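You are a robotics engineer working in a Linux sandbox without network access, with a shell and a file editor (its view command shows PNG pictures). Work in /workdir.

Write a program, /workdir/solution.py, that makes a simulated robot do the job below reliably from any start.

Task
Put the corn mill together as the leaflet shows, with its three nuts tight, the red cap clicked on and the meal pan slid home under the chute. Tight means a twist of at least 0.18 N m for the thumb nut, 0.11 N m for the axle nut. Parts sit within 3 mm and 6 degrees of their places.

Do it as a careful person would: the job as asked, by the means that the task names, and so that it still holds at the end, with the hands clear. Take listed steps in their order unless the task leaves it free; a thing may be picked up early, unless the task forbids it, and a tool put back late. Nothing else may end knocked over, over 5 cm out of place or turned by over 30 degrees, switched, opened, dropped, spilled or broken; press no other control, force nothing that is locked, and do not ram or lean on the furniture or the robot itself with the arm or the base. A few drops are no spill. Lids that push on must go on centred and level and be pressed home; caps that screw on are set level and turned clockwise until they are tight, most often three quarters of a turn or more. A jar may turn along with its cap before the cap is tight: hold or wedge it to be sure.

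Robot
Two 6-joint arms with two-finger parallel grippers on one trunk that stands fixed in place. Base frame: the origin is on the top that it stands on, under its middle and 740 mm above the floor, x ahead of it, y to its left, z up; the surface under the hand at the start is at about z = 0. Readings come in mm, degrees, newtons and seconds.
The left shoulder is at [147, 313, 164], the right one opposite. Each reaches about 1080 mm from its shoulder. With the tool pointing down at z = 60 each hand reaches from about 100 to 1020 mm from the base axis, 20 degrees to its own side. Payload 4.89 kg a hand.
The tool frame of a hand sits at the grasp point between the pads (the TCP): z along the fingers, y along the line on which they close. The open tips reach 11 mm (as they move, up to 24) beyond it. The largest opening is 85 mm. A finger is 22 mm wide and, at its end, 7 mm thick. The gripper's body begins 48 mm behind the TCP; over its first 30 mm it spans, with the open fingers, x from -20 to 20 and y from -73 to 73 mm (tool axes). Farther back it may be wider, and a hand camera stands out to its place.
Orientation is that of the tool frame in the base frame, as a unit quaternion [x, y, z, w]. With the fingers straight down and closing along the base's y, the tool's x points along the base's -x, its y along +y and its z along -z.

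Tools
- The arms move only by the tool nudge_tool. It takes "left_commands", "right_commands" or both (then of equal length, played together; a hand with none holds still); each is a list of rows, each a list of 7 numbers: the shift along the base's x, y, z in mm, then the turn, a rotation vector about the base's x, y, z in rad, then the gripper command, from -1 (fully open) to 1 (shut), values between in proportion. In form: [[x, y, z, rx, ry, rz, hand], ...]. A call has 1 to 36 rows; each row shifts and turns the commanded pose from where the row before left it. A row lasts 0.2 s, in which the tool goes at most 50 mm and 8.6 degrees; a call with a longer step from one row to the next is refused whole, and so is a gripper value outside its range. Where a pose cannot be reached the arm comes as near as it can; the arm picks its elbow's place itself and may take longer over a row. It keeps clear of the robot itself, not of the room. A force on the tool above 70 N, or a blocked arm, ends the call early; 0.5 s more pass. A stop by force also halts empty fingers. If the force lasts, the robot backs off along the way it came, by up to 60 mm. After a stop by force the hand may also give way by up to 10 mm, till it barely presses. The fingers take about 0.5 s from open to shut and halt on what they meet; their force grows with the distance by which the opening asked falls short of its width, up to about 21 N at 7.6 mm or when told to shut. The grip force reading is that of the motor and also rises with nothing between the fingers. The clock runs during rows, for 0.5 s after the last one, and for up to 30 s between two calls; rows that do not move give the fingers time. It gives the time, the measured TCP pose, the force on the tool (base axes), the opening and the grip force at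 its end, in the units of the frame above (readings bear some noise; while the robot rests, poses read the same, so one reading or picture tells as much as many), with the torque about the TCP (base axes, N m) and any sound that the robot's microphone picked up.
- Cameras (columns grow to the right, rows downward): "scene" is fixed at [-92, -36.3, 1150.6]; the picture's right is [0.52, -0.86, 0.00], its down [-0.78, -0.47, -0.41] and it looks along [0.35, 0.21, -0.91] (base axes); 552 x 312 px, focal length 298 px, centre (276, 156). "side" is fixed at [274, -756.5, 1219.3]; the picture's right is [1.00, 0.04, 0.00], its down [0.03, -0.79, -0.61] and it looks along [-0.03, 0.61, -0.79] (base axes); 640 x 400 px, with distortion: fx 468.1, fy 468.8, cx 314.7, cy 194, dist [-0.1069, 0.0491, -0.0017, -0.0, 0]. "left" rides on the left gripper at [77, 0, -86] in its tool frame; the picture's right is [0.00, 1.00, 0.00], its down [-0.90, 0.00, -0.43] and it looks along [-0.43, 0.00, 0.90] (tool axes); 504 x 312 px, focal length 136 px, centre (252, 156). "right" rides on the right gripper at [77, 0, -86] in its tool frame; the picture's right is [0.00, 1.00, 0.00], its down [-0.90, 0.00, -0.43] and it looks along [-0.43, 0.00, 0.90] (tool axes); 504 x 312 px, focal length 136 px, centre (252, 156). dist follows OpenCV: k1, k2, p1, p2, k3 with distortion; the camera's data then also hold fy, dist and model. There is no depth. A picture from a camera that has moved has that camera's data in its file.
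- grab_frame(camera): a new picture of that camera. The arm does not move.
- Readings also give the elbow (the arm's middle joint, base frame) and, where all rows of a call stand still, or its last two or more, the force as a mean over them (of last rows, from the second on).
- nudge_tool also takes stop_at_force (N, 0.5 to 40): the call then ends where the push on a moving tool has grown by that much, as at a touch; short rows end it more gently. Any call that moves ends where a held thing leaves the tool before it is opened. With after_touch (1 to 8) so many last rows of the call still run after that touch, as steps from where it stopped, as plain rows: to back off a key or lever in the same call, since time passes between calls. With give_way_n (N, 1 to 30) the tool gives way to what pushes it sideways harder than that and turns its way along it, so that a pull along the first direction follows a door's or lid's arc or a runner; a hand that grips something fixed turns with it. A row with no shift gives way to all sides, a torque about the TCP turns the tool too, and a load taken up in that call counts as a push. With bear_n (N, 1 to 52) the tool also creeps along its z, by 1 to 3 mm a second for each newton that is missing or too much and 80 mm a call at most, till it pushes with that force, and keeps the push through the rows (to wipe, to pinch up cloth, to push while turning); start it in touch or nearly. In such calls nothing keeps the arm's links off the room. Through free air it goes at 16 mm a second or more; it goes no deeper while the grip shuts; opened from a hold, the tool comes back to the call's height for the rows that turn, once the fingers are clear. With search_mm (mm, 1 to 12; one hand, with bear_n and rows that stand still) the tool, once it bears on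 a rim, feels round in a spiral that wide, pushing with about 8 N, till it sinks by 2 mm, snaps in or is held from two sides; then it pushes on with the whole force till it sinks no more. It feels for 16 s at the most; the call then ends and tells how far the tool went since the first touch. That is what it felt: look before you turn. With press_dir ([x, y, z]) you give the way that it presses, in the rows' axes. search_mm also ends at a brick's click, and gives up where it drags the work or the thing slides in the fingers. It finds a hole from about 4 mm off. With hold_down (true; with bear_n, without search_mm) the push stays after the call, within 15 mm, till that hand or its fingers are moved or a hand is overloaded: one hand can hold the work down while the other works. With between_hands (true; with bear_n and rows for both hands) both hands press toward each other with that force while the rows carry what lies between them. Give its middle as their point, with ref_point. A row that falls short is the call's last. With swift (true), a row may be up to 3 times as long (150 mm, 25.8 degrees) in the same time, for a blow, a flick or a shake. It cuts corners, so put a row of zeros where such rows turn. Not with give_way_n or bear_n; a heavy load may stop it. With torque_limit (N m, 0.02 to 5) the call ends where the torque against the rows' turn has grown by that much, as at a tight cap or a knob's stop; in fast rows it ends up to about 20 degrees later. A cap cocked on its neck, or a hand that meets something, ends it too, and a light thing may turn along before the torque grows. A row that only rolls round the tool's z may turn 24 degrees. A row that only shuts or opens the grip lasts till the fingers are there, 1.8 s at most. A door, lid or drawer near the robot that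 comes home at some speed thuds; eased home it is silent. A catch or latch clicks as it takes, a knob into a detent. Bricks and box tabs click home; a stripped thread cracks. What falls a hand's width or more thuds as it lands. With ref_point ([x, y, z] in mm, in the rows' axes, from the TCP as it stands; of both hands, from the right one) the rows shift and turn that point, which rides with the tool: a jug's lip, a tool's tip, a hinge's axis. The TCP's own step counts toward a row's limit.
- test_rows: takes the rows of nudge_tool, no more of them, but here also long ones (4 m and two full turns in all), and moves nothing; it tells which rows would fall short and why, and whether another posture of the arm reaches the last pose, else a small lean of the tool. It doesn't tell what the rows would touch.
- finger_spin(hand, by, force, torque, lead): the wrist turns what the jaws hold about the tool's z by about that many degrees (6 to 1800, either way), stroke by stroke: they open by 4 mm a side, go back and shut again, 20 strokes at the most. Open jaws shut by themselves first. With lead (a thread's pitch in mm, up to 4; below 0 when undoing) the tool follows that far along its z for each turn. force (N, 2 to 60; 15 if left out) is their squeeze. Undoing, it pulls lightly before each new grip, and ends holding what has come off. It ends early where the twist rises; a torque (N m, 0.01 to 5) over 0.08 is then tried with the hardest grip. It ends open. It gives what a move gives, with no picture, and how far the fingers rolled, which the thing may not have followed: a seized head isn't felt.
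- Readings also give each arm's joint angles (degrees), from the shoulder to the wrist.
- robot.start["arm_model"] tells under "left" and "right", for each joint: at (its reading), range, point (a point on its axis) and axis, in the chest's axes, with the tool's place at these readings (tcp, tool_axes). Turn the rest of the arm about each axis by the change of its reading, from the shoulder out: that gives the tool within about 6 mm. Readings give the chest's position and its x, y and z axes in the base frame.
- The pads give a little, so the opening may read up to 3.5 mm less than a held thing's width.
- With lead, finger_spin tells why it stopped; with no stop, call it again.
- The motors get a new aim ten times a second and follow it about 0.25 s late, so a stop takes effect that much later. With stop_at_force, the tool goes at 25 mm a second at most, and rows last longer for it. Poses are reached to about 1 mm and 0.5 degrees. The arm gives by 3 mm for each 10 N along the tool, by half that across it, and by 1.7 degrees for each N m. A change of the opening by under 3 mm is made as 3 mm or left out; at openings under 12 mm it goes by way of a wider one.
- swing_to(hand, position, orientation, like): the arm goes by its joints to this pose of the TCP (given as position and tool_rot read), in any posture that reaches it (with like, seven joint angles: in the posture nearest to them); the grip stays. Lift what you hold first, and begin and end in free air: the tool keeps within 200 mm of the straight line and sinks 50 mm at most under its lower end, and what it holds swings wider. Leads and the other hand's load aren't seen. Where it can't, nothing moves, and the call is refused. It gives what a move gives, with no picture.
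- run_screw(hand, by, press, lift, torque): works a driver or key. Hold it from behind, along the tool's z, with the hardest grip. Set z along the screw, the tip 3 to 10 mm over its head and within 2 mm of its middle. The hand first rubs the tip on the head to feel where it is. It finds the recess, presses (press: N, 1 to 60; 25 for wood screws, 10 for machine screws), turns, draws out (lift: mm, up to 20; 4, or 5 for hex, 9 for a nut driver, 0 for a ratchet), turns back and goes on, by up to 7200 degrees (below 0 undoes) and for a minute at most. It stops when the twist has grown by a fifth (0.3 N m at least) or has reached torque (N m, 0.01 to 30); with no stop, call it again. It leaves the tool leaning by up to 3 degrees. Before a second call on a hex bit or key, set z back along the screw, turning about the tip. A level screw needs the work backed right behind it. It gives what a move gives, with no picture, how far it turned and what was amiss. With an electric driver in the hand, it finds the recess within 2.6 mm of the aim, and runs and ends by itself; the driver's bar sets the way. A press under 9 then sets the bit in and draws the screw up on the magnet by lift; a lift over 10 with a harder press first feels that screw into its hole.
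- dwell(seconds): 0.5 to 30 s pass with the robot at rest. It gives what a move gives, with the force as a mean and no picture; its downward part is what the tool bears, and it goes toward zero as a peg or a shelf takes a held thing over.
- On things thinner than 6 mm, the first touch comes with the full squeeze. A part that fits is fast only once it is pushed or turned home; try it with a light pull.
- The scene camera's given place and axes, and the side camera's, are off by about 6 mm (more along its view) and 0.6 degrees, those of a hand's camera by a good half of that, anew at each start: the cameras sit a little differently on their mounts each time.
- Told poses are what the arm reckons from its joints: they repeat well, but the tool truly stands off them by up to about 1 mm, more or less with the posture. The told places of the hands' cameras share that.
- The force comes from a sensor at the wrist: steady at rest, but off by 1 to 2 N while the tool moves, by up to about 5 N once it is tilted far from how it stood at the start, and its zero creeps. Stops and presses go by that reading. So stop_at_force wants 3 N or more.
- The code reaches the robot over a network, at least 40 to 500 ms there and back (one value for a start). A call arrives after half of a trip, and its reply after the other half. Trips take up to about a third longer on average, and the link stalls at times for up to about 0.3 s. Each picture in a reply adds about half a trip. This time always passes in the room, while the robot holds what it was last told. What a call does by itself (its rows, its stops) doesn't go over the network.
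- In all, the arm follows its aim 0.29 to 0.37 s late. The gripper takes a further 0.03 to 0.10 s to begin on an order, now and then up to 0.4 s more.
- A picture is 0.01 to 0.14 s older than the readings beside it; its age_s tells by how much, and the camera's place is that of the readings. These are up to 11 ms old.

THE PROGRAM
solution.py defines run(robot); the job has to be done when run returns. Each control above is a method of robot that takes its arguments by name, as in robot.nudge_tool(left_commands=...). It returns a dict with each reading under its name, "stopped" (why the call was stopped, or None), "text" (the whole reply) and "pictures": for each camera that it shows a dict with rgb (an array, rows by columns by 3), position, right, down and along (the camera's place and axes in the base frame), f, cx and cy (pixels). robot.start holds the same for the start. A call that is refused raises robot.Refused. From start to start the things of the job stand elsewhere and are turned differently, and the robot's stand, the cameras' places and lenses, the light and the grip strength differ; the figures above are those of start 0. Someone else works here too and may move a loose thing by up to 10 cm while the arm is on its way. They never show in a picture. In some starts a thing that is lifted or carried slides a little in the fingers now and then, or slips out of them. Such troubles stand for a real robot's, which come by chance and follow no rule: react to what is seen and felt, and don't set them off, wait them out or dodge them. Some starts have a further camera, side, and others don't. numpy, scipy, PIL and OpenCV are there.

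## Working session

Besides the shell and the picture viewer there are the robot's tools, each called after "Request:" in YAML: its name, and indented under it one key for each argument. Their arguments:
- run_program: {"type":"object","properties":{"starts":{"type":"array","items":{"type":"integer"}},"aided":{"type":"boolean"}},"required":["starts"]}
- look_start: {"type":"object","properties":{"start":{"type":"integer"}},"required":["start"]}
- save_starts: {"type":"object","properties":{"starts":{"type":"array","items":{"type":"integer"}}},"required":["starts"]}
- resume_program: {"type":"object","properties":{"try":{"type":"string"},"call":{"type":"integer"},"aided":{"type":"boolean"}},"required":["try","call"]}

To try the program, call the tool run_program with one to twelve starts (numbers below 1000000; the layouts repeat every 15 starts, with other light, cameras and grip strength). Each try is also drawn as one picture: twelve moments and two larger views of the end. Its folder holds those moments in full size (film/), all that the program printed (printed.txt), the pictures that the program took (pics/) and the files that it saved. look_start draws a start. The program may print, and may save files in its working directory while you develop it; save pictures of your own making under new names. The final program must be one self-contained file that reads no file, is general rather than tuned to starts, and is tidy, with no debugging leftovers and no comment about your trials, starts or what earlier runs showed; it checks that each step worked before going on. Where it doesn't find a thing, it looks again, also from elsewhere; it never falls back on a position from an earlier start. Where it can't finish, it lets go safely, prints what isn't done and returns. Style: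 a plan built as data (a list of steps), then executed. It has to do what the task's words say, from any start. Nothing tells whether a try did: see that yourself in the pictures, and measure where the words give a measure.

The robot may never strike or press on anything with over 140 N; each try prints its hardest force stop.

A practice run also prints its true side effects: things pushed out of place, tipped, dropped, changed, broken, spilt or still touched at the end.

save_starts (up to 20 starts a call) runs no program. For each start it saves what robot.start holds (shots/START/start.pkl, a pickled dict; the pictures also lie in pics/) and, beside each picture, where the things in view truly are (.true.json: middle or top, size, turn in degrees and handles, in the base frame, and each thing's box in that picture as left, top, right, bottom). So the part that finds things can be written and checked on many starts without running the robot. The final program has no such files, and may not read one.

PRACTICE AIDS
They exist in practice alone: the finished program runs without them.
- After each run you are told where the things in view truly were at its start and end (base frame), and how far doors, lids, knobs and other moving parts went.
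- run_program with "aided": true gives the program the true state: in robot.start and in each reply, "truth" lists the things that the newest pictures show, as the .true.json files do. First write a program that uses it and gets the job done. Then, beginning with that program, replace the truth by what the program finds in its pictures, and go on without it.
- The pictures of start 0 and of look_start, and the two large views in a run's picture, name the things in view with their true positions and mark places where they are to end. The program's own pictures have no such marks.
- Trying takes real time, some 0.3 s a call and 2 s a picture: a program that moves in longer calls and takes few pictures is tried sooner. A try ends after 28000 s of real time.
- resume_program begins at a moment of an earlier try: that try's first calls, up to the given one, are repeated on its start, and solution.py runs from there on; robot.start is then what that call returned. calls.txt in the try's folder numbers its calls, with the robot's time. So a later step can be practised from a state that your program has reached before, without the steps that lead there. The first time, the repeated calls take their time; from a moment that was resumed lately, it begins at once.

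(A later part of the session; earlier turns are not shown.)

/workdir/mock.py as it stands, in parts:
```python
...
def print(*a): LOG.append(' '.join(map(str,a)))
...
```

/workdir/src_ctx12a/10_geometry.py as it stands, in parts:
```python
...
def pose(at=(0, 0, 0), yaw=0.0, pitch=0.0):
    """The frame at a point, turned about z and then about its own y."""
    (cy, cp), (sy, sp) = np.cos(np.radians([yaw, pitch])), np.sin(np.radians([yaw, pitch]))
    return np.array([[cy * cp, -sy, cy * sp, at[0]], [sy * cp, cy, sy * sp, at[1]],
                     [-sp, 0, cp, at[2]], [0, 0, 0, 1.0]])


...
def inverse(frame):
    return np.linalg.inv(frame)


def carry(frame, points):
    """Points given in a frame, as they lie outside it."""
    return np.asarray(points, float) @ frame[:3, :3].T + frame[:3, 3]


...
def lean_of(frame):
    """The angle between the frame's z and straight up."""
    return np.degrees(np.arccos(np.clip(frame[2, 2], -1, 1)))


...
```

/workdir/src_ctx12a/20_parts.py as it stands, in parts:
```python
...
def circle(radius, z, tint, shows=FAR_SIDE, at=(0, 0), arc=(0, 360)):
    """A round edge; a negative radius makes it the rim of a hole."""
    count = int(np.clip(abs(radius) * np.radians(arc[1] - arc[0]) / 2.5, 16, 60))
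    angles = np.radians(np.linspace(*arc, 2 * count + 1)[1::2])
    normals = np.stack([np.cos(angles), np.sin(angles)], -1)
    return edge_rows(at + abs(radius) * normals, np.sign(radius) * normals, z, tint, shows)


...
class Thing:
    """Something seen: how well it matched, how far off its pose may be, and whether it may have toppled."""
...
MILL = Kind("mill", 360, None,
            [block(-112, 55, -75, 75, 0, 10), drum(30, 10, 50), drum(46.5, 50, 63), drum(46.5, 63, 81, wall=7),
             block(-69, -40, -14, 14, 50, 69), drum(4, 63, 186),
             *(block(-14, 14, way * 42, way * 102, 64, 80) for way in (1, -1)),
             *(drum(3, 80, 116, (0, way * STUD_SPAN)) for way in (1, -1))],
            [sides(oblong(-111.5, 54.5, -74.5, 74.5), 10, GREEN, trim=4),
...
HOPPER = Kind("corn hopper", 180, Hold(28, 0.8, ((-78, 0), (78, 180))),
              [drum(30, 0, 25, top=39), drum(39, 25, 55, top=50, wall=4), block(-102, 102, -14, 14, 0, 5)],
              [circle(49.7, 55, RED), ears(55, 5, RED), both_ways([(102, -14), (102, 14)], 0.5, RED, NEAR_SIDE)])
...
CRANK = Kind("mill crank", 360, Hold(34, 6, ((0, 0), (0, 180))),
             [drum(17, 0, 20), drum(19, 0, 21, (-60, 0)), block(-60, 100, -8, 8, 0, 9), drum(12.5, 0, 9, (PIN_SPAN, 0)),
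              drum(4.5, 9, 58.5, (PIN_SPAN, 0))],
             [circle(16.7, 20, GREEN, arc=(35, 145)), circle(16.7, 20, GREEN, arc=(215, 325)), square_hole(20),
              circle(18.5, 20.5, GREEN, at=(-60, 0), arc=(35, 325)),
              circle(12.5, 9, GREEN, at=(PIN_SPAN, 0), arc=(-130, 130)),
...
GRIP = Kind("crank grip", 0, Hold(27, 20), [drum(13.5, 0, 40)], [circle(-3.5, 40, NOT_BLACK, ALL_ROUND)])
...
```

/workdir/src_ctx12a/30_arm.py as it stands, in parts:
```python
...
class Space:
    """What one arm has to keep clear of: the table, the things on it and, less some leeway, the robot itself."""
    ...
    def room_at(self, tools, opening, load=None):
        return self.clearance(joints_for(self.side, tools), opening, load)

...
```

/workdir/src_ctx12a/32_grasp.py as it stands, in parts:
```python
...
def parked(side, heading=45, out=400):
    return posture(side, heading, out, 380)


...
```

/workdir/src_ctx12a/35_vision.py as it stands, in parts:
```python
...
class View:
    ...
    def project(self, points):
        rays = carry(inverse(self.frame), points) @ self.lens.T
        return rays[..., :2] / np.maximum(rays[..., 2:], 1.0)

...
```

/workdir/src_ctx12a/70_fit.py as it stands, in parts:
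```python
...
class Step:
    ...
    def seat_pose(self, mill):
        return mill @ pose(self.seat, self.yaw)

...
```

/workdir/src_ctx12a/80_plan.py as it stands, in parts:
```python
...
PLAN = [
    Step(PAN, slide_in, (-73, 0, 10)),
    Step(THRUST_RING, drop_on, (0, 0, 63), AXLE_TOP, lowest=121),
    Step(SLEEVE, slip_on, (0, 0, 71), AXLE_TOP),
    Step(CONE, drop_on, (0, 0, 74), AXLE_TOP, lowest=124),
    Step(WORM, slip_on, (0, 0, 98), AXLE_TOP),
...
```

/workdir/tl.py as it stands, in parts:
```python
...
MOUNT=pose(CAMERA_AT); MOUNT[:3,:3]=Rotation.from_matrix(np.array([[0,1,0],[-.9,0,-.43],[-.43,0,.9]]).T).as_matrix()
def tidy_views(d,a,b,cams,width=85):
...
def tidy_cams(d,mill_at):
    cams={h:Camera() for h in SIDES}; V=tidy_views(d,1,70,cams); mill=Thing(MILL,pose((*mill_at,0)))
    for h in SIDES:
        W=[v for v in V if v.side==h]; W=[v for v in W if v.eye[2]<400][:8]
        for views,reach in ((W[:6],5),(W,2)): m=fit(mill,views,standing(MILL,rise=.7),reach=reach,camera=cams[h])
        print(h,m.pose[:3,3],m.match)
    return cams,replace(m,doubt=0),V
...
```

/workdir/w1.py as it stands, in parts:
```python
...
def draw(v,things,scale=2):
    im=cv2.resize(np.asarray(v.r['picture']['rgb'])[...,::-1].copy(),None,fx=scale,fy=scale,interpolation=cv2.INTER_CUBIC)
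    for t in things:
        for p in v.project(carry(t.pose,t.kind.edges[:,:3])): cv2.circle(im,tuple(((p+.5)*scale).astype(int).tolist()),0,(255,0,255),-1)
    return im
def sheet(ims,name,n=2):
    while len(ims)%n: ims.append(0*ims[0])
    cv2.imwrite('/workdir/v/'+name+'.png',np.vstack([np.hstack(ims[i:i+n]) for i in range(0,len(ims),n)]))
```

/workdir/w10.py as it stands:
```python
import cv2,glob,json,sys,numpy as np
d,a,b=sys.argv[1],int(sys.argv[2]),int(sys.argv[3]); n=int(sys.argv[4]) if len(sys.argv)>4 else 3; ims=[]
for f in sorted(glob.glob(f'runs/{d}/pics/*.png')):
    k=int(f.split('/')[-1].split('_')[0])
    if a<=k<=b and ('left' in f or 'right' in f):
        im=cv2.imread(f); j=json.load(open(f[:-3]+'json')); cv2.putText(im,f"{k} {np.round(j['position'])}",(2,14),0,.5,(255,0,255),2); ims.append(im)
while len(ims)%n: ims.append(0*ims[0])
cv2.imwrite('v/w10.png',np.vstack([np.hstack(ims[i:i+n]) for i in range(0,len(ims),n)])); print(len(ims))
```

View /workdir/v/w50.png

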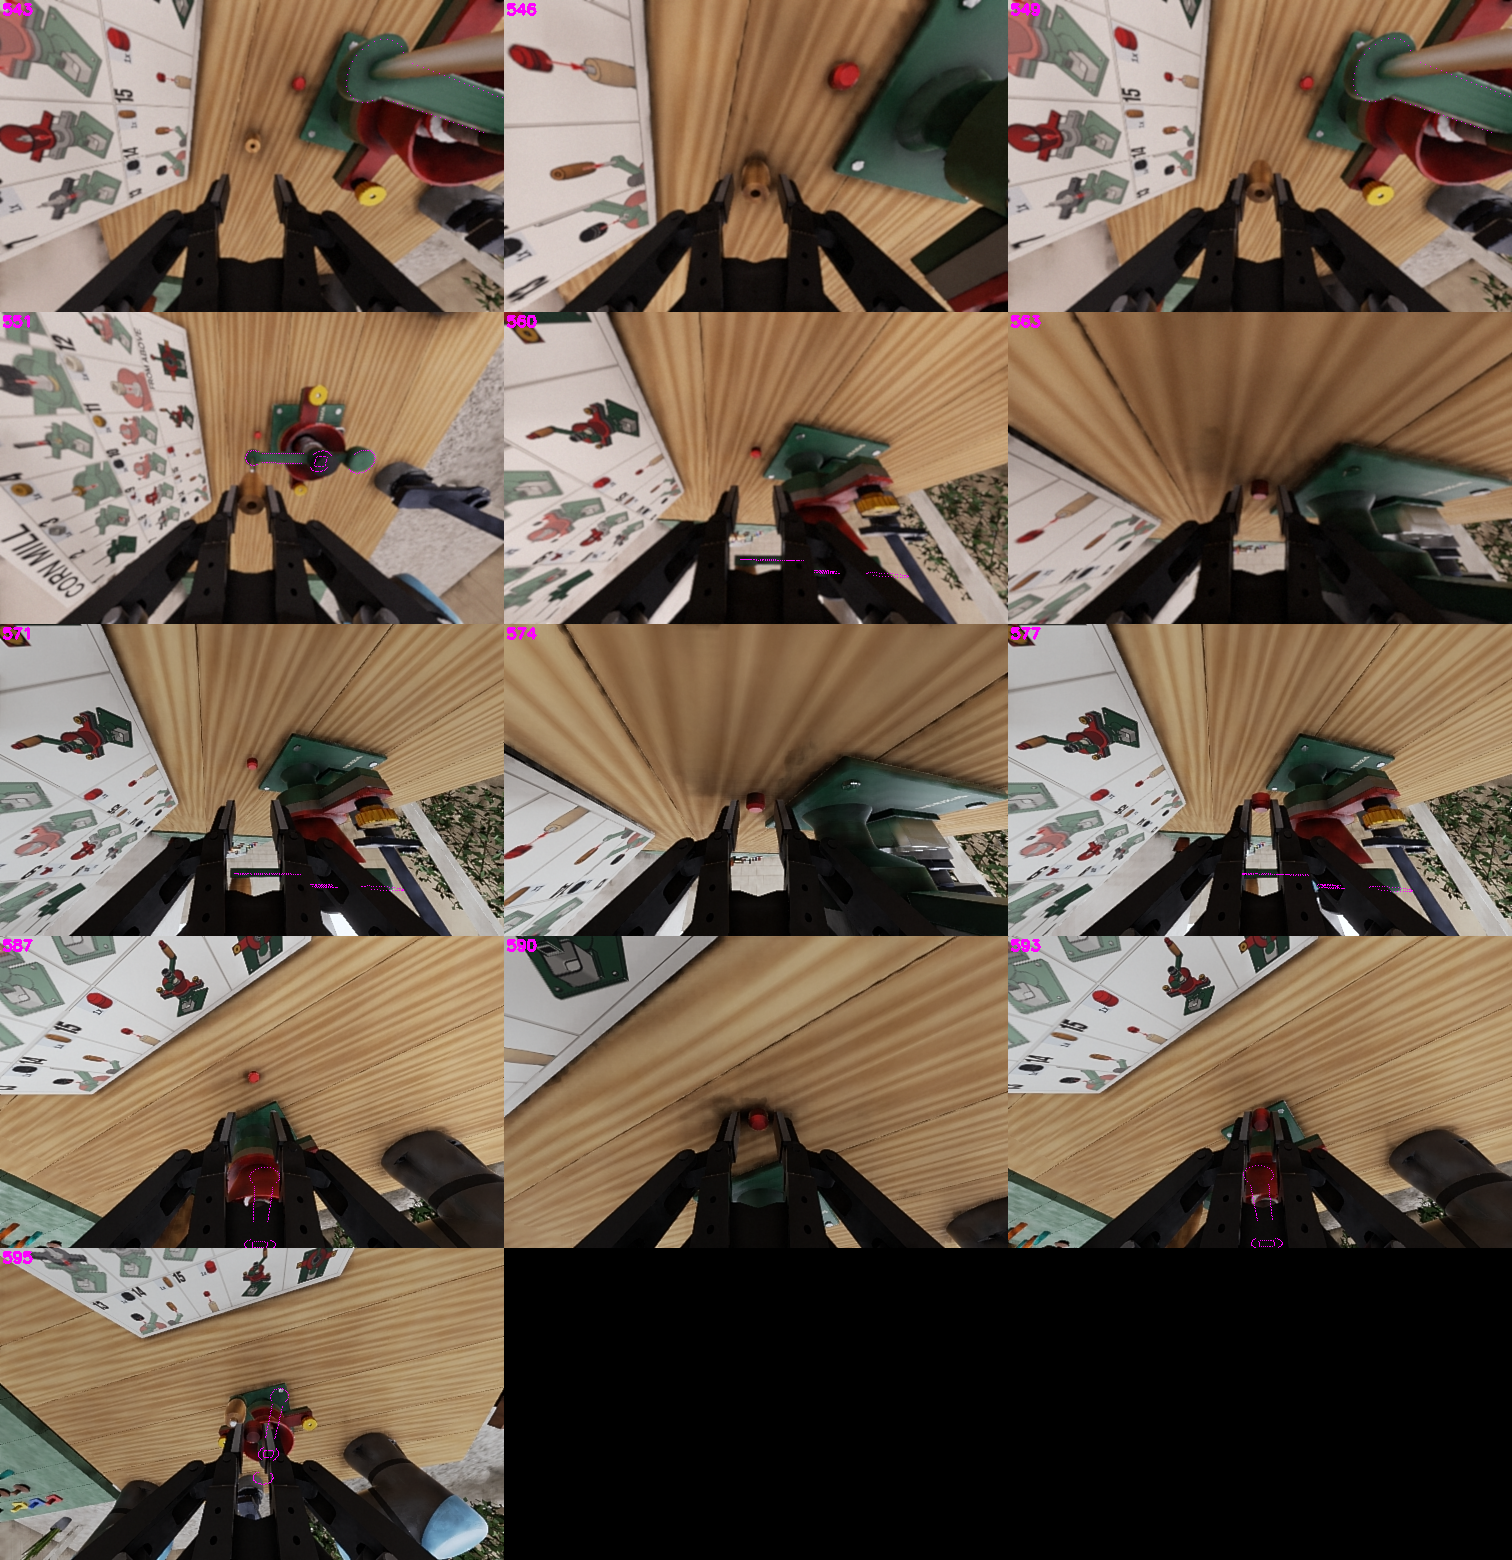

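```bash
cd /workdir && cat > w51.py <<'E'
exec(open('tl.py').read())
d='043_start172'; cams,mill,V=tidy_cams(d,(310,-120)); S=tidy_views(d,555,600,cams,30); ims=[]
for v in S:
    if v.k not in (560,571,577,587,593,595): continue
    s=3; im=draw(v,[],s)
    for y,col in ((0,(255,0,255)),(11,(255,255,0))):
        F=mill.pose@pose((0,0,0),y)@pose((100,0,0)); a=np.linspace(0,6.28,40)
        P=np.vstack([np.c_[r*np.cos(a),r*np.sin(a),z+0*a] for r,z in ((12.5,152),(11.5,162),(13.5,182),(11.5,202),(4.5,210))])
        for p in v.project(carry(F,P)): cv2.circle(im,tuple(((p+.5)*s).astype(int).tolist()),1,col,-1)
    y0=120*s if v.k<595 else 100*s
    c=im[y0:y0+190*s,170*s:330*s].copy(); cv2.putText(c,str(v.k),(2,14),0,.5,(255,0,255),2); ims.append(c)
sheet(ims,'w51',3)
fixed=[mill]+[Thing(s.kind,s.seat_pose(mill.pose),doubt=0) for s in PLAN[:15]]
for v in S:
    T=v.told@inverse(MOUNT); print(v.k,T[:3,3],'lean',round(180-lean_of(T)),[(t.kind.name,round(float(Space('right',[t],parked('left')).room_at(T,32)[0]),1)) for t in fixed if t.kind in (MILL,CRANK,GRIP,HOPPER)])
E
python w51.py
```

```text
left [ 310.29 -120.02    0.01] 0.5745819016118607
right [ 309.53 -118.97   -0.05] 0.6803420934243066
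560 [ 417.2  -191.36  123.64] lean 32 [('mill', 50.0), ('corn hopper', 50.0), ('mill crank', 50.0), ('crank grip', 50.0)]
563 [ 402.01 -133.4    30.36] lean 32 [('mill', 8.3), ('corn hopper', 21.0), ('mill crank', 10.0), ('crank grip', 14.9)]
571 [ 415.96 -188.28  123.28] lean 32 [('mill', 50.0), ('corn hopper', 50.0), ('mill crank', 50.0), ('crank grip', 50.0)]
574 [ 399.78 -132.07   29.69] lean 32 [('mill', 5.9), ('corn hopper', 19.1), ('mill crank', 9.2), ('crank grip', 14.6)]
577 [ 414.93 -188.39  122.76] lean 32 [('mill', 50.0), ('corn hopper', 50.0), ('mill crank', 50.0), ('crank grip', 50.0)]
587 [ 429.23 -179.23  149.48] lean 0 [('mill', 50.0), ('corn hopper', 50.0), ('mill crank', 18.8), ('crank grip', 14.3)]
590 [ 427.3  -179.37   26.83] lean 0 [('mill', 35.2), ('corn hopper', 34.3), ('mill crank', 4.0), ('crank grip', 1.9)]
593 [ 426.9  -179.38  149.92] lean 0 [('mill', 50.0), ('corn hopper', 50.0), ('mill crank', 17.6), ('crank grip', 12.3)]
595 [ 408.42 -118.09  257.51] lean 0 [('mill', 50.0), ('corn hopper', 50.0), ('mill crank', 28.2), ('crank grip', 33.9)]
```

View /workdir/v/w51.png

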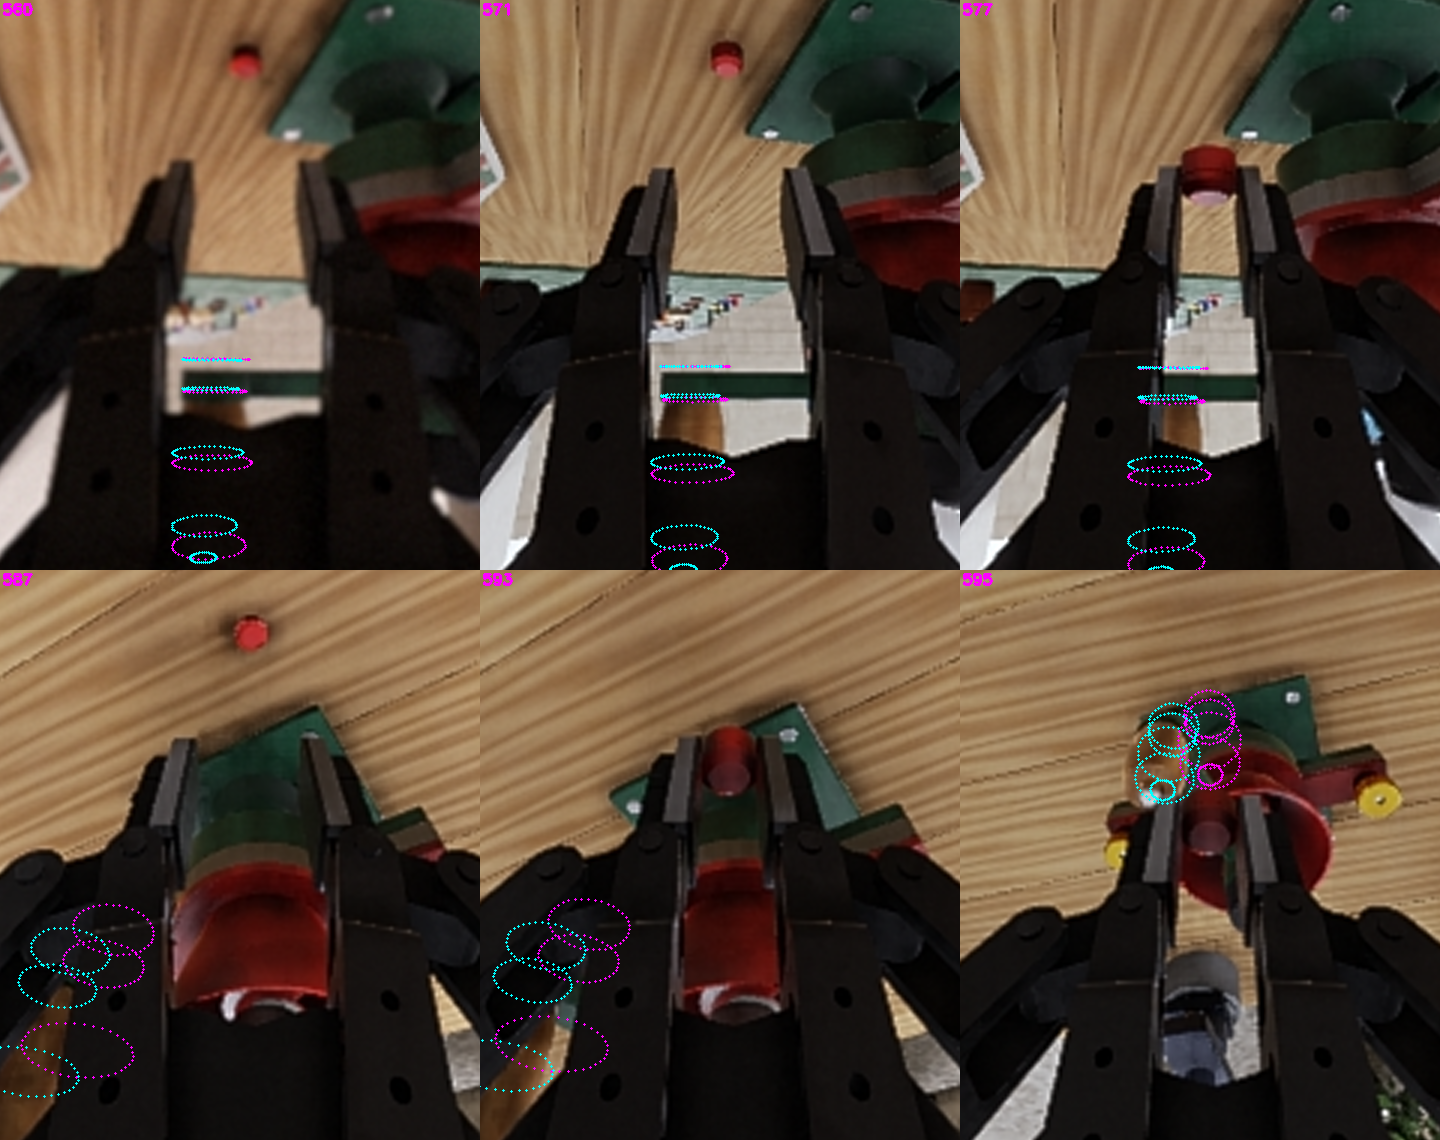

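```bash
cd /workdir && sed -n 505,550p runs/043_start176/calls.txt | tr '\n' ';'; python w10.py 043_start176 553 580 3
```

```text
505 974.3 s nudge_tool;506 974.4 s grab_frame;507 976.1 s nudge_tool;508 977.7 s nudge_tool;509 977.8 s grab_frame;510 979.1 s nudge_tool;511 981.3 s nudge_tool;512 981.4 s grab_frame;513 984.1 s nudge_tool;514 984.3 s grab_frame;515 985.8 s nudge_tool;516 987.2 s nudge_tool;517 988.6 s nudge_tool;518 991.0 s nudge_tool;519 992.8 s nudge_tool;520 994.8 s nudge_tool;521 996.2 s nudge_tool;522 997.4 s nudge_tool;523 1001.5 s nudge_tool;524 1002.5 s nudge_tool;525 1005.0 s nudge_tool;526 1007.3 s nudge_tool;527 1007.4 s grab_frame;528 1009.9 s nudge_tool;529 1010.0 s grab_frame;530 1012.3 s nudge_tool;531 1012.4 s grab_frame;532 1014.7 s nudge_tool;533 1014.8 s grab_frame;534 1017.8 s nudge_tool;535 1017.9 s grab_frame;536 1020.7 s nudge_tool;537 1024.5 s nudge_tool;538 1024.7 s grab_frame;539 1027.2 s nudge_tool;540 1027.3 s grab_frame;541 1029.6 s nudge_tool;542 1029.7 s grab_frame;543 1032.0 s nudge_tool;544 1032.1 s grab_frame;545 1035.0 s nudge_tool;546 1035.1 s grab_frame;547 1039.7 s nudge_tool;548 1042.9 s nudge_tool;549 1043.0 s grab_frame;550 1046.5 s nudge_tool;6
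```

View /workdir/v/w10.png

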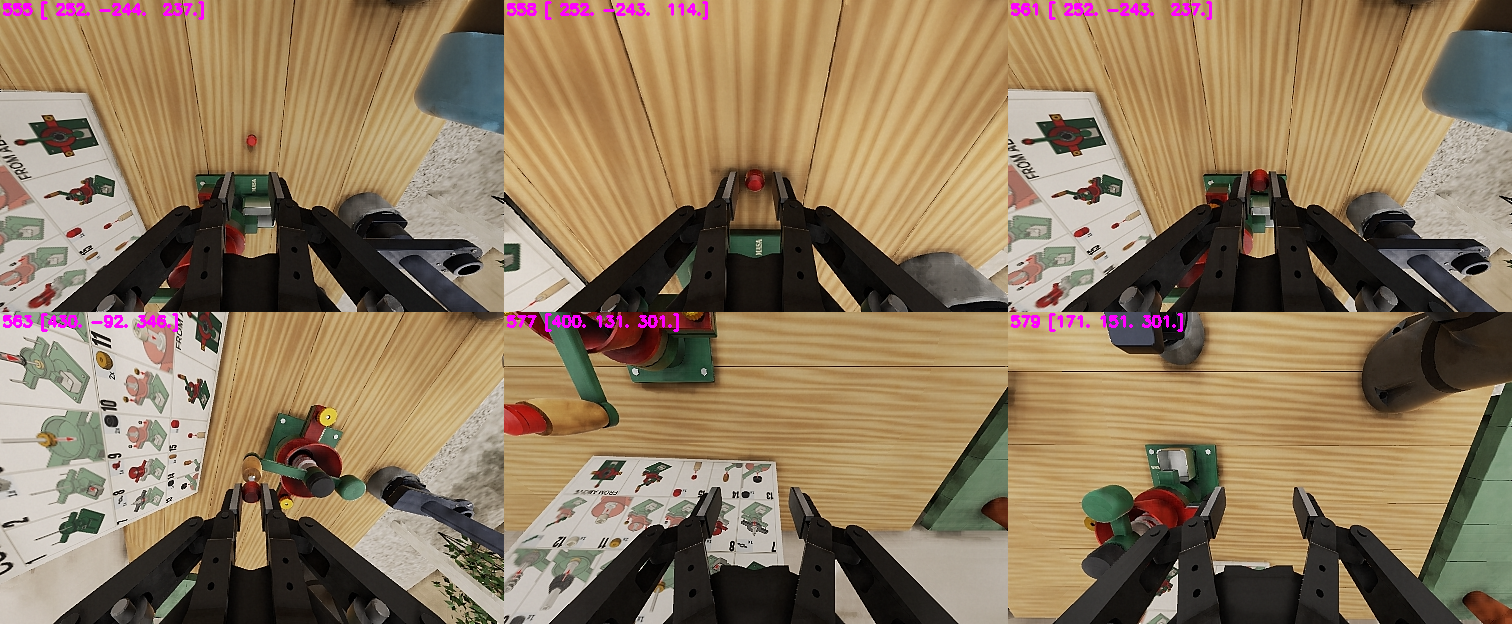

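```bash
cd /workdir; wc -l src/*; cat src/60_carry.py
```

```text
   123 src/10_geometry.py
   224 src/20_parts.py
   249 src/30_arm.py
   132 src/32_grasp.py
   352 src/35_vision.py
    91 src/40_robot.py
   286 src/50_cell.py
   269 src/60_carry.py
   266 src/70_fit.py
    85 src/80_plan.py
  2077 total


# ---------------------------------------------------------------- taking and setting down

TOUCH, TUG = 4.0, 14.0


def holds(arm):
    """Whether the fingers stand as wide as the part that they should be holding."""
    return arm.load is not None and arm.load.kind.hold.width - 4.5 < arm.width < arm.load.kind.hold.width + 3


def held_pose(arm):
    return arm.pose @ arm.load.pose


def foot_of(arm):
    """The height of the held part's foot."""
    return held_pose(arm)[2, 3]


def tool_for(arm, part_pose):
    """The tool pose that puts the held part in a pose."""
    return part_pose @ inverse(arm.load.pose)


def come_down(arm, over, goal, gently):
    """Goes down the line from over to goal, feeling its way over the last stretch; returns whether it met something."""
    if arm.aim[2, 3] > goal[2, 3] + gently + 5 and arm.move(toward(goal, over, gently), 30):
        return True
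    return bool(arm.move(goal, 5, stop_at_force=TOUCH + 1))


def pick(cell, plan):
    """Grips the part under the hand and lifts it."""
    side, thing, kind = plan.side, plan.thing, plan.thing.kind
    arm, views = cell.arms[side], [cell.look(side)]
    if not cell.review(side, views[0], thing):
        raise Setback(f"the {kind.name} has been moved")
    grasp, space = thing.pose @ plan.grasp, cell.space(side, thing)
    if room_over(space, grasp[None], arm.opening).max() < -2:
        raise Setback(f"something is in the way of the {kind.name}")
    over = hover(space, grasp, arm.opening)
    if come_down(arm, over, grasp, kind.height - kind.hold.low + 8):
        raise Setback(f"the fingers met something over the {kind.name}")
    views.append(cell.look(side))
    seen = fit(thing, views, standing(kind, rise=0.5), cell.others(thing))
    if kind in LOOKALIKE:
        tell_apart(cell, thing, seen, views)
    if seen.match < FOUND or gap(seen.pose, thing.pose) > FINGER_ROOM / 2:
        raise Setback(f"the {kind.name} is not between the fingers")
    arm.open_to(0)
    held = squared_up(inverse(arm.pose) @ seen.pose, plan.grasp, kind)
    arm.load = Load(kind, held, arm.pose @ held)
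    cell.loose.remove(thing)
    if not holds(arm):
        raise Setback(f"the {kind.name} was not gripped")
    eased = toward(grasp, over, 12)
    stopped = arm.follow([*line(grasp, eased, 6), *line(eased, over, 30)])
    if stopped or not holds(arm):
        raise Setback(f"the {kind.name} did not come up with the hand")
    check_hold(arm, cell.look(side))


def tell_apart(cell, thing, seen, views):
    """Swaps a part's name with its lookalike's if close, clear views show that they were mixed up."""
    others = cell.others(thing)
    rival = fit(replace(thing, kind=LOOKALIKE[thing.kind]), views, standing(thing.kind, rise=0.5), others)
    twins = [other for other in cell.loose if other.kind is rival.kind]
    clear = hidden(carry(seen.pose, seen.kind.edges[:, :3]), views[-1].eye, others).mean() < 0.1
    if twins and clear and rival.match > seen.match + 0.05:
        min(twins, key=lambda other: other.match).kind = thing.kind
        thing.kind, thing.pose, thing.match = rival.kind, rival.pose, 1.0
        raise Setback(f"that is a {rival.kind.name}")


def squared_up(held, grasp, kind):
    """A part's pose in the tool frame once the closing pads have centred it, and turned it if it has flats."""
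    if kind.hold.spots == Hold.spots:
        return shifted(held, (0, -held[1, 3], 0))
    held = inverse(grasp) @ pose((grasp @ held)[:3, 3])
    return shifted(held, (0, -carry(held, (grasp[0, 3], 0, 0))[1], 0))


def seen_in_fingers(arm, view, slide, freedom):
    """The held part fitted in a view, beginning that far down the fingers, and how far down it then lies."""
    kind, held = arm.load.kind, held_pose(arm)
    pads = arm.pose @ pose((0, 0, tip_reach(kind.hold.width) - 4))
    swing = 3.0 if kind.radius > 40 else 0.5
    guess = Thing(kind, shifted(held, slide * pads[:3, 2]))
    seen = fit(guess, [view], (0.3, 0.2, freedom, 0, swing, 0.3), reach=5, pivot=pads)
    return seen, (inverse(pads) @ seen.pose @ inverse(held) @ pads)[2, 3]


def check_hold(arm, view):
    """Makes sure that the held part has not slid far down the fingers."""
    (near, _), *lower = (seen_in_fingers(arm, view, slide, 2.5) for slide in (0, 7, 14, 21))
    far, slide = max(lower, key=lambda found: found[0].match)
    if slide > 5 and far.match > max(near.match + 0.1, FOUND):
        arm.load.pose = inverse(arm.pose) @ far.pose
        raise Setback(f"the {arm.load.kind.name} has slid down the fingers")


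def measure_load(cell, side):
    """Looks at the held part, which may have slid or swung a little between the pads; returns the view."""
    arm, view = cell.arms[side], cell.look(side)
    check_hold(arm, view)
    (slid, slide), (in_place, _) = (seen_in_fingers(arm, view, 0, freedom) for freedom in (2.5, 0.1))
    if not holds(arm) or slid.match < 0.08:
        raise Setback(f"the {arm.load.kind.name} does not sit in the fingers as it did")
    arm.load.pose = inverse(arm.pose) @ (slid if slide > 2 else in_place).pose
    return view


def let_go(cell, side):
    """Opens the fingers and draws them straight up."""
    arm = cell.arms[side]
    kind, arm.load = arm.load.kind, None
    arm.open_to(max(kind.hold.width + 10, arm.width + 6))
    withdraw(cell, side)


def withdraw(cell, side):
    """Raises the hand clear of whatever stands under it; says whether it came up freely."""
    arm = cell.arms[side]
    arm.aim, options = arm.pose, {}
    if gap(arm.aim, cell.mill.pose) < 130:
        top = max(thing.pose[2, 3] + thing.kind.height for thing in [cell.mill, *cell.fitted])
        foot = foot_of(arm) if arm.load else arm.aim[2, 3] - tip_reach(arm.width)
        goal, options = raised(arm.aim, max(top + 12 - foot, 0)), {"stop_at_force": TUG} if arm.load else {}
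    else:
        goal = hover(cell.space(side), arm.aim, arm.width) if arm.aim[2, 3] < TRAVEL_HEIGHT - 30 else arm.aim
    eased = raised(arm.aim, 1)
    return goal[2, 3] < eased[2, 3] or not arm.follow([eased, *line(eased, goal, 25), goal], **options)


def set_down(cell, side, goal, unsure=True):
    """Stands the held part on the table, pressing a large one level if it has swung in the fingers."""
    arm = cell.arms[side]
    kind = arm.load.kind
    tool = tool_for(arm, goal)
    over = hover(cell.space(side), tool, open_width(kind))
    path = cell.path(side, over)
    cell.travel(side, cell.path(side, toward(tool, over, 70)) if path is None else path)
    if not come_down(arm, over, raised(tool, 8), 25):
        arm.move(raised(tool, -22), 2, stop_at_force=TOUCH)
    if kind.radius > 40 and foot_of(arm) > 5:
        arm.move(tool, 2, stop_at_force=TUG)
    if not holds(arm) or foot_of(arm) > 15:
        raise Setback(f"the {kind.name} did not reach the table")
    let_go(cell, side)
    cell.loose.append(Thing(kind.usual, goal, upset=unsure and kind.part in STUBBY))


def free_spots(cell, thing):
    """Poses on the table, between the things that stood on it, with the most room round the part first."""
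    hull = cv2.convexHull(np.array(cell.table_points, np.float32))
    places = [(x, y, 0) for x in range(150, 500, 20) for y in range(-400, 401, 20)
              if cv2.pointPolygonTest(hull, (x, y), True) > 25]
    yaws = [0] if thing.kind.any_way_round else range(0, thing.kind.period, 45)
    spots = np.array([pose(at, yaw) for at in places for yaw in yaws])
    ground = balls_at(spots, thing.kind.balls[thing.kind.balls[:, 2] < 5])[..., :3]
    room = depth_off(FEET, ground).min(1) - 60
    for other in cell.others(thing):
        room = np.minimum(room, depth_off(other.kind.solids, carry(inverse(other.pose), ground)).min(1))
    worth = np.minimum(room, 60) - length(spots[:, :2, 3] - thing.pose[:2, 3]) / 40
    chosen = []
    for spot in spots[room > 22][np.argsort(-worth[room > 22])]:
        if len(chosen) < 24 and all(gap(spot, other) > 45 or spot[:, 0] @ other[:, 0] < 0.1 for other in chosen):
            chosen.append(spot)
    return chosen


def turns_of(kind, spot):
    """The ways round in which a part can stand at a spot."""
    return np.array([spot @ pose(yaw=yaw) for yaw in range(0, 360, 30 if kind.any_way_round else kind.period)])


def stage(cell, thing, suits=lambda moved: True):
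    """Moves a part to a free spot that suits, leaning or gripping its ends if need be; says whether it found a way."""
    spots = itertools.islice((spot for spot in free_spots(cell, thing) if suits(replace(thing, pose=spot))), 5)
    goals = np.array([turn for spot in spots for turn in turns_of(thing.kind, spot)])
    kinds = [thing.kind, ENDWAYS[thing.kind]] if thing.kind in ENDWAYS else [thing.kind]
    try:
        for kind, tilt in itertools.product(kinds, TILTS if len(goals) else ()):
            thing.kind = kind
            plan = cell.choose(carries(thing, cell.things, cell.joints, goals, rises(70), tilt), 70 * UP)
            if plan:
                pick(cell, plan)
                set_down(cell, plan.side, plan.goal, unsure=False)
                return True
    finally:
        thing.kind = thing.kind.usual
    return False


def upright_carries(cell, thing, things, tilt):
    """The ways to give a fallen part its quarter turn on the way to a free spot."""
    kind = thing.kind.part
    goals = [turns_of(kind, spot) @ inverse(thing.kind.turn) for spot in free_spots(cell, Thing(kind, thing.pose))[:4]]
    return carries(thing, things, cell.joints, np.vstack(goals), rises(70), tilt) if goals else []


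def stand_up(cell, thing):
    """Takes a fallen part with the hand leaning one way and sets it down leaning the other; says whether it could."""
    kind, frames = thing.kind, alike(thing.kind, thing.pose)
    for tilt in RIGHTING_TILTS:
        choices = [upright_carries(cell, replace(thing, pose=frame), cell.others(thing), tilt) for frame in frames]
        for plans in sorted(filter(None, choices), key=lambda plans: -max(plan.worth for plan in plans))[:3]:
            thing.pose = plans[0].thing.pose
            plan = cell.choose([replace(plan, thing=thing) for plan in plans], 70 * UP)
            if plan:
                pick(cell, plan)
                arm, goal = cell.arms[plan.side], plan.goal @ kind.turn
                arm.load = Load(kind.becomes, arm.load.pose @ kind.turn, goal)
                set_down(cell, plan.side, goal)
                return True
    return False


def hindrances(cell, part):
    """The loose things that stand in the way of the best grasps that a part would have without them."""
    kind, others = part.kind, [thing for thing in cell.loose if thing is not part]

    def blocks(thing, plan):
        space = Space(plan.side, [thing], plan.park)
        return room_over(space, (part.pose @ plan.grasp)[None], open_width(kind)).max() <= 0

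    for tilt in TILTS:
        plans = carries(part, cell.fixed, cell.joints, part.pose[None], rises(70), tilt)
        blocking = [[thing for thing in others if blocks(thing, plan)]
                    for plan in sorted(plans, key=lambda plan: -plan.worth)[:8]]
        if any(blocking):
            return list(dict.fromkeys(thing for things in sorted(blocking, key=len) for thing in things))
    return []


def put_back(cell, side):
    """Stands the held part where it came from or, failing that, on a free spot."""
    arm = cell.arms[side]
    kind, origin = arm.load.kind, arm.load.origin
    goals = [pose((*origin[:2, 3], 0), yaw_of(origin))]
    for spot in free_spots(cell, Thing(kind, origin))[:6]:
        turns = turns_of(kind, spot)
        room = room_along(cell.space(side), tool_for(arm, turns), rises(70), open_width(kind))
        if room.max() > 3:
            goals.append(turns[room.argmax()])
    for goal in goals:
        try:
            return set_down(cell, side, goal)
        except Setback:
            if not holds(arm):
                raise
            withdraw(cell, side)
    raise Stuck(f"there is no room to put the {kind.name} down")


def clear_hands(cell):
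    """Gets both hands empty and clear of the things."""
    for side, arm in cell.arms.items():
        if arm.load and not holds(arm):
            cell.lost.append((side, arm.load.kind, [arm.load.origin, held_pose(arm)]))
            let_go(cell, side)
        elif not withdraw(cell, side) and arm.load:
            name = arm.load.kind.name
            let_go(cell, side)
            raise Stuck(f"the {name} is jammed on the mill")
        elif arm.load:
            put_back(cell, side)
```

```bash
cd /workdir; cat src/70_fit.py
```

```text
# ---------------------------------------------------------------- fitting a part to the mill

AXLE_TOP, AXLE_SHOULDER, STUD_TOP, PIN_TOP = 186.0, 173.0, 116.0, 210.5
SEAT_PLAY, SLIDE_PLAY = 2.5, 5.0
PAN_START, RAIL_TOP = -35.0, 16.0
ROLL_A_ROW, ROLL_MARGIN = 23.5, 12.0
TWIST_A_DEGREE, TWIST_TO_SPARE, LEAST_TWIST_TO_SPARE = 0.013, 0.11, 0.035
CAP_PUSHES = (20, 28, 36)


@dataclass
class Step:
    """One part's fitting.

    seat and yaw place the part in the mill's frame. Its foot meets its axle, stud or pin at the height
    entry, and the hand takes it down to the height lowest: from there it falls, or a nut's thread begins.
    """
    kind: Kind
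    skill: callable
    seat: tuple
    entry: float = 0.0
    lowest: float = 0.0
    yaw: float = 0.0
    pitch: float = 0.0
    twist: float = 0.0

    def __post_init__(self):
        self.lowest = max(self.lowest, self.seat[2])

    def seat_pose(self, mill):
        return mill @ pose(self.seat, self.yaw)

    def shifts(self, mill):
        """The places, relative to the seat, that the part goes through in the fingers."""
        if self.kind is PAN:
            return [mill[:3, :3] @ by for by in ((0, 0, 0), (PAN_START, 0, 0), (PAN_START, 0, 45), (PAN_START, 0, 90))]
        low, high = self.seat[2] if self.pitch else self.lowest, self.entry + 20
        return [(0, 0, z - self.seat[2]) for z in np.linspace(low, high, int((high - low) / 30) + 2)]


def at_height(frame, z):
    return raised(frame, z - frame[2, 3])


def bring_over(cell, side, step, start):
    """Carries the held part to a pose over its seat, the way round that leaves the hand most room; returns the seat."""
    arm, mill = cell.arms[side], cell.mill_for[side]
    seats = alike(step.kind, step.seat_pose(mill))
    tools = tool_for(arm, seats)
    room = room_along(cell.space(side), tools, step.shifts(mill), open_width(step.kind))
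    cost = effort(arm.joints, joints_for(side, shifted(tools, start)))
    for best in np.argsort(np.nan_to_num(cost / 50 - np.minimum(room, 10), nan=np.inf))[:8]:
        path = cell.path(side, shifted(tools[best], start)) if room[best] > -4 else None
        if path is not None:
            cell.travel(side, path)
            return seats[best]
    raise Setback(f"the hand has no way to the seat of the {step.kind.name}")


def approach(cell, side, step):
    """Brings the held part over its seat and measures it there; returns the seat."""
    seat = bring_over(cell, side, step, (0, 0, step.entry + 20 - step.seat[2]))
    view = measure_load(cell, side)
    return shifted(seat, pin_offset(cell, side, view)) if step.entry == PIN_TOP else seat


def pin_offset(cell, side, view):
    """How far the crank's pin stands from where it would with the crank pointing straight ahead."""
    arm, crank = cell.arms[side], cell.part(CRANK)
    straight = at_height(cell.mill_for[side], crank.pose[2, 3])
    others = cell.others(crank) + ([Thing(arm.load.kind, held_pose(arm))] if arm.load else [])
    crank.pose, seen = straight @ pose(yaw=yaw_of(crank.pose) - yaw_of(straight)), crank
    for reach in (8, 3):
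        seen = fit(seen, [view], (0.4, 0.4, 0.5, 0, 0, 6), others, reach=reach)
    if seen.match > 0.15:
        crank.pose = seen.pose
    return (carry(crank.pose, (PIN_SPAN, 0, 0)) - carry(straight, (PIN_SPAN, 0, 0))) * [1, 1, 0]


def sink(arm, z, edges):
    """Lowers the held part till its foot is at z or it meets something, most gently round the heights of the edges."""
    foot = (arm.aim @ arm.load.pose)[2, 3]
    offset, poses = arm.aim[2, 3] - foot, []
    while foot > z:
        foot = max(foot - (1.6 if any(-2 < foot - edge < 7 for edge in edges) else 4.5), z)
        poses.append(at_height(arm.aim, foot + offset))
    stopped = poses and arm.follow(poses, stop_at_force=TOUCH)
    if not holds(arm):
        raise Setback(f"the {arm.load.kind.name} left the fingers")
    return bool(stopped)


def feel_down(arm, step):
    """Lowers the held part, feeling round wherever it catches; says whether it got down."""
    for _ in range(3):
        sink(arm, step.lowest - 1.5, (step.entry, AXLE_SHOULDER, step.lowest))
        caught_at = foot_of(arm)
        if caught_at < step.lowest + SEAT_PLAY:
            return True
        arm.stay(3, bear_n=8, search_mm=4)
        if foot_of(arm) > caught_at - 3.5:
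            break
        arm.move(raised(arm.aim, 3))
    return foot_of(arm) < step.lowest + SLIDE_PLAY


def thread_on(arm, step, seat):
    """Takes the held part down over its axle, stud or pin, trying other turns of it if it goes on the square sleeve."""
    on_square = step.kind in (CONE, WORM, COLLAR, CRANK)
    for turn in (0, 6, -6, 13, -13, 21, -21) if on_square else (0, 0):
        arm.align(tool_for(arm, at_height(seat @ pose(yaw=turn), step.entry + 4)))
        if feel_down(arm, step):
            if turn:
                arm.move(tool_for(arm, arm.aim @ arm.load.pose @ pose(yaw=-turn)))
            return
        if arm.move(raised(arm.aim, step.entry + 7 - foot_of(arm)), 12, stop_at_force=TUG):
            break
    raise Setback(f"the {step.kind.name} does not go on")


def slip_on(cell, side, step):
    """Slips a part over the axle, a stud or the pin, down to its seat."""
    arm, seat = cell.arms[side], approach(cell, side, step)
    thread_on(arm, step, seat)
    if not sink(arm, step.lowest - SLIDE_PLAY - 2, [step.lowest]):
        raise Setback(f"nothing bears the {step.kind.name} at its seat")
    let_go(cell, side)
    return seat


def drop_on(cell, side, step):
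    """Takes a part down the axle as far as the hand can follow, and lets it slide the rest of the way."""
    arm, seat = cell.arms[side], approach(cell, side, step)
    thread_on(arm, step, seat)
    released = at_height(seat, foot_of(arm))
    let_go(cell, side)
    view = cell.look(side)
    down, up = (fit(Thing(step.kind, at), [view], standing(step.kind, 1, 3, 2), cell.fixed) for at in (seat, released))
    if up.match > max(down.match, FOUND):
        raise Stuck(f"the {step.kind.name} hangs above its seat")
    return seat


def slide_in(cell, side, step):
    """Stands the pan between its rails and slides it to the stop."""
    arm, (ahead, across) = cell.arms[side], cell.mill_for[side][:3, :2].T
    seat = bring_over(cell, side, step, PAN_START * ahead + 90 * UP)
    measure_load(cell, side)
    start = shifted(seat, PAN_START * ahead)
    arm.move(tool_for(arm, raised(start, 80)))
    for aside in (0, -1.3, 1.3, -2.6, 2.6):
        over = tool_for(arm, shifted(start, aside * across + 12 * UP))
        come_down(arm, raised(over, 70), over, 5)
        sink(arm, step.lowest - 1.5, [step.lowest, RAIL_TOP])
        if foot_of(arm) < step.lowest + 4.2:
            break
    else:
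        raise Setback("the pan does not stand between its rails")
    arm.move(raised(arm.pose, 0.7))
    entry, goal = arm.aim, shifted(arm.aim, (5 - PAN_START) * ahead)
    near = shifted(goal, -12 * ahead)
    at_stop = arm.follow([*line(entry, near, 4), *line(near, goal, 1.5)], stop_at_force=TOUCH + 1)
    if not (at_stop and holds(arm)) or gap(held_pose(arm), seat) > 4:
        arm.move(entry, 10)
        raise Setback("the pan does not slide home")
    let_go(cell, side)
    return seat


def rolls(start, angle, pitch, step=ROLL_A_ROW):
    """Poses that turn the hand clockwise, seen from above, and follow a thread down."""
    count = max(int(np.ceil(abs(angle) / step)), 1)
    return [raised(start, -pitch * turn / 360) @ pose(yaw=turn) for turn in np.linspace(0, angle, count + 1)[1:]]


def take_new_hold(arm, at):
    """Opens the fingers round the nut, winds the wrist back and grips again; returns the twist read with no load."""
    arm.open_to(arm.load.kind.hold.width + 8)
    slack, arm.aim = arm.twist, arm.pose
    centred = pose(at, yaw_of(arm.aim), 180)
    arm.follow([centred, *rolls(centred, min(ROLL_MARGIN - arm.roll_room[1], 0), 0)])
    arm.open_to(0)
    if not holds(arm):
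        raise Setback(f"the {arm.load.kind.name} is not between the fingers")
    return slack


def tighten(arm, step, slack):
    """Turns on by small steps till the nut bears its twist with some to spare; returns the most that it bore."""
    most, goal = 0.0, step.twist + TWIST_TO_SPARE
    while most < goal and arm.roll_room[0] > ROLL_MARGIN + 20:
        turn = np.clip((goal - arm.twist + slack) / TWIST_A_DEGREE, 5, 20)
        if arm.follow(rolls(arm.aim, turn, step.pitch, 10)):
            break
        most = max(most, arm.twist - slack)
    return most


def screw_on(cell, side, step):
    """Sets a nut on its thread, runs it down and tightens it."""
    arm, seat = cell.arms[side], approach(cell, side, step)
    thread_on(arm, step, seat)
    top = np.array([*(seat[:2, 3] + held_pose(arm)[:2, 3]) / 2, arm.pose[2, 3]])
    arm.load.pose = shifted(arm.load.pose, arm.load.pose[:3, 3] * [-1, -1, 0])
    needed = (step.lowest - step.seat[2]) / step.pitch * 360
    turned, resisted = 0.0, False
    while turned < 2 * needed:
        slack = take_new_hold(arm, top - UP * step.pitch * min(turned, needed) / 360)
        room = arm.roll_room[0]
        if resisted:
            resisted, most = False, tighten(arm, step, slack)
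        else:
            resisted, most = bool(arm.follow(rolls(arm.aim, room - ROLL_MARGIN, step.pitch), torque_limit=0.07)), 0.0
        turned += max(room - arm.roll_room[0], 10)
        if most > step.twist + LEAST_TWIST_TO_SPARE:
            if turned < 0.6 * needed:
                raise Setback(f"the {step.kind.name} binds before it is down")
            let_go(cell, side)
            return seat
    raise Setback(f"the {step.kind.name} does not get tight")


def push_till_click(arm, pushes):
    for push in pushes:
        if not arm.heard_click:
            arm.stay(5, bear_n=push)


def centre_crank(cell, side, seat):
    """Points the crank straight ahead by shutting the fingers on its grip; returns the hand's pose over the cap."""
    arm, mill = cell.arms[side], cell.mill_for[side]
    arm.open_to(GRIP.hold.width + 36)
    overs = np.array([mill @ pose((PIN_SPAN, 0, seat + CAP.height + 8 + tip_reach(0)), yaw, 180) for yaw in (0, 180)])
    room = room_along(cell.space(side), raised(overs, -32), rises(50), arm.opening)
    over = overs[np.argmin(np.where(room > 0, effort(arm.joints, joints_for(side, overs)), np.inf))]
    cell.go(side, raised(over, 10))
    if come_down(arm, arm.aim, raised(over, -32), 36):
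        raise Setback("the fingers met something over the crank's grip")
    arm.open_to(0)
    arm.stay(2)
    arm.open_to(GRIP.hold.width + 10)
    arm.move(over)
    cell.part(CRANK).pose = at_height(mill, cell.part(CRANK).pose[2, 3])
    return over


def click_on(cell, side, step):
    """Sets the cap on the pin and pushes till it clicks, first with the cap in the fingers, then with their tips."""
    arm, seat = cell.arms[side], approach(cell, side, step)
    arm.heard_click = False
    thread_on(arm, step, seat)
    push_till_click(arm, CAP_PUSHES[:2])
    let_go(cell, side)
    over = centre_crank(cell, side, step.seat[2])
    if not arm.heard_click:
        arm.open_to(0)
        arm.align(over)
        arm.move(raised(over, -16), 1.5, stop_at_force=TOUCH)
        push_till_click(arm, CAP_PUSHES)
        withdraw(cell, side)
        centre_crank(cell, side, step.seat[2])
    if not arm.heard_click:
        raise Stuck("the cap does not click on")
    return step.seat_pose(cell.mill_for[side])
```

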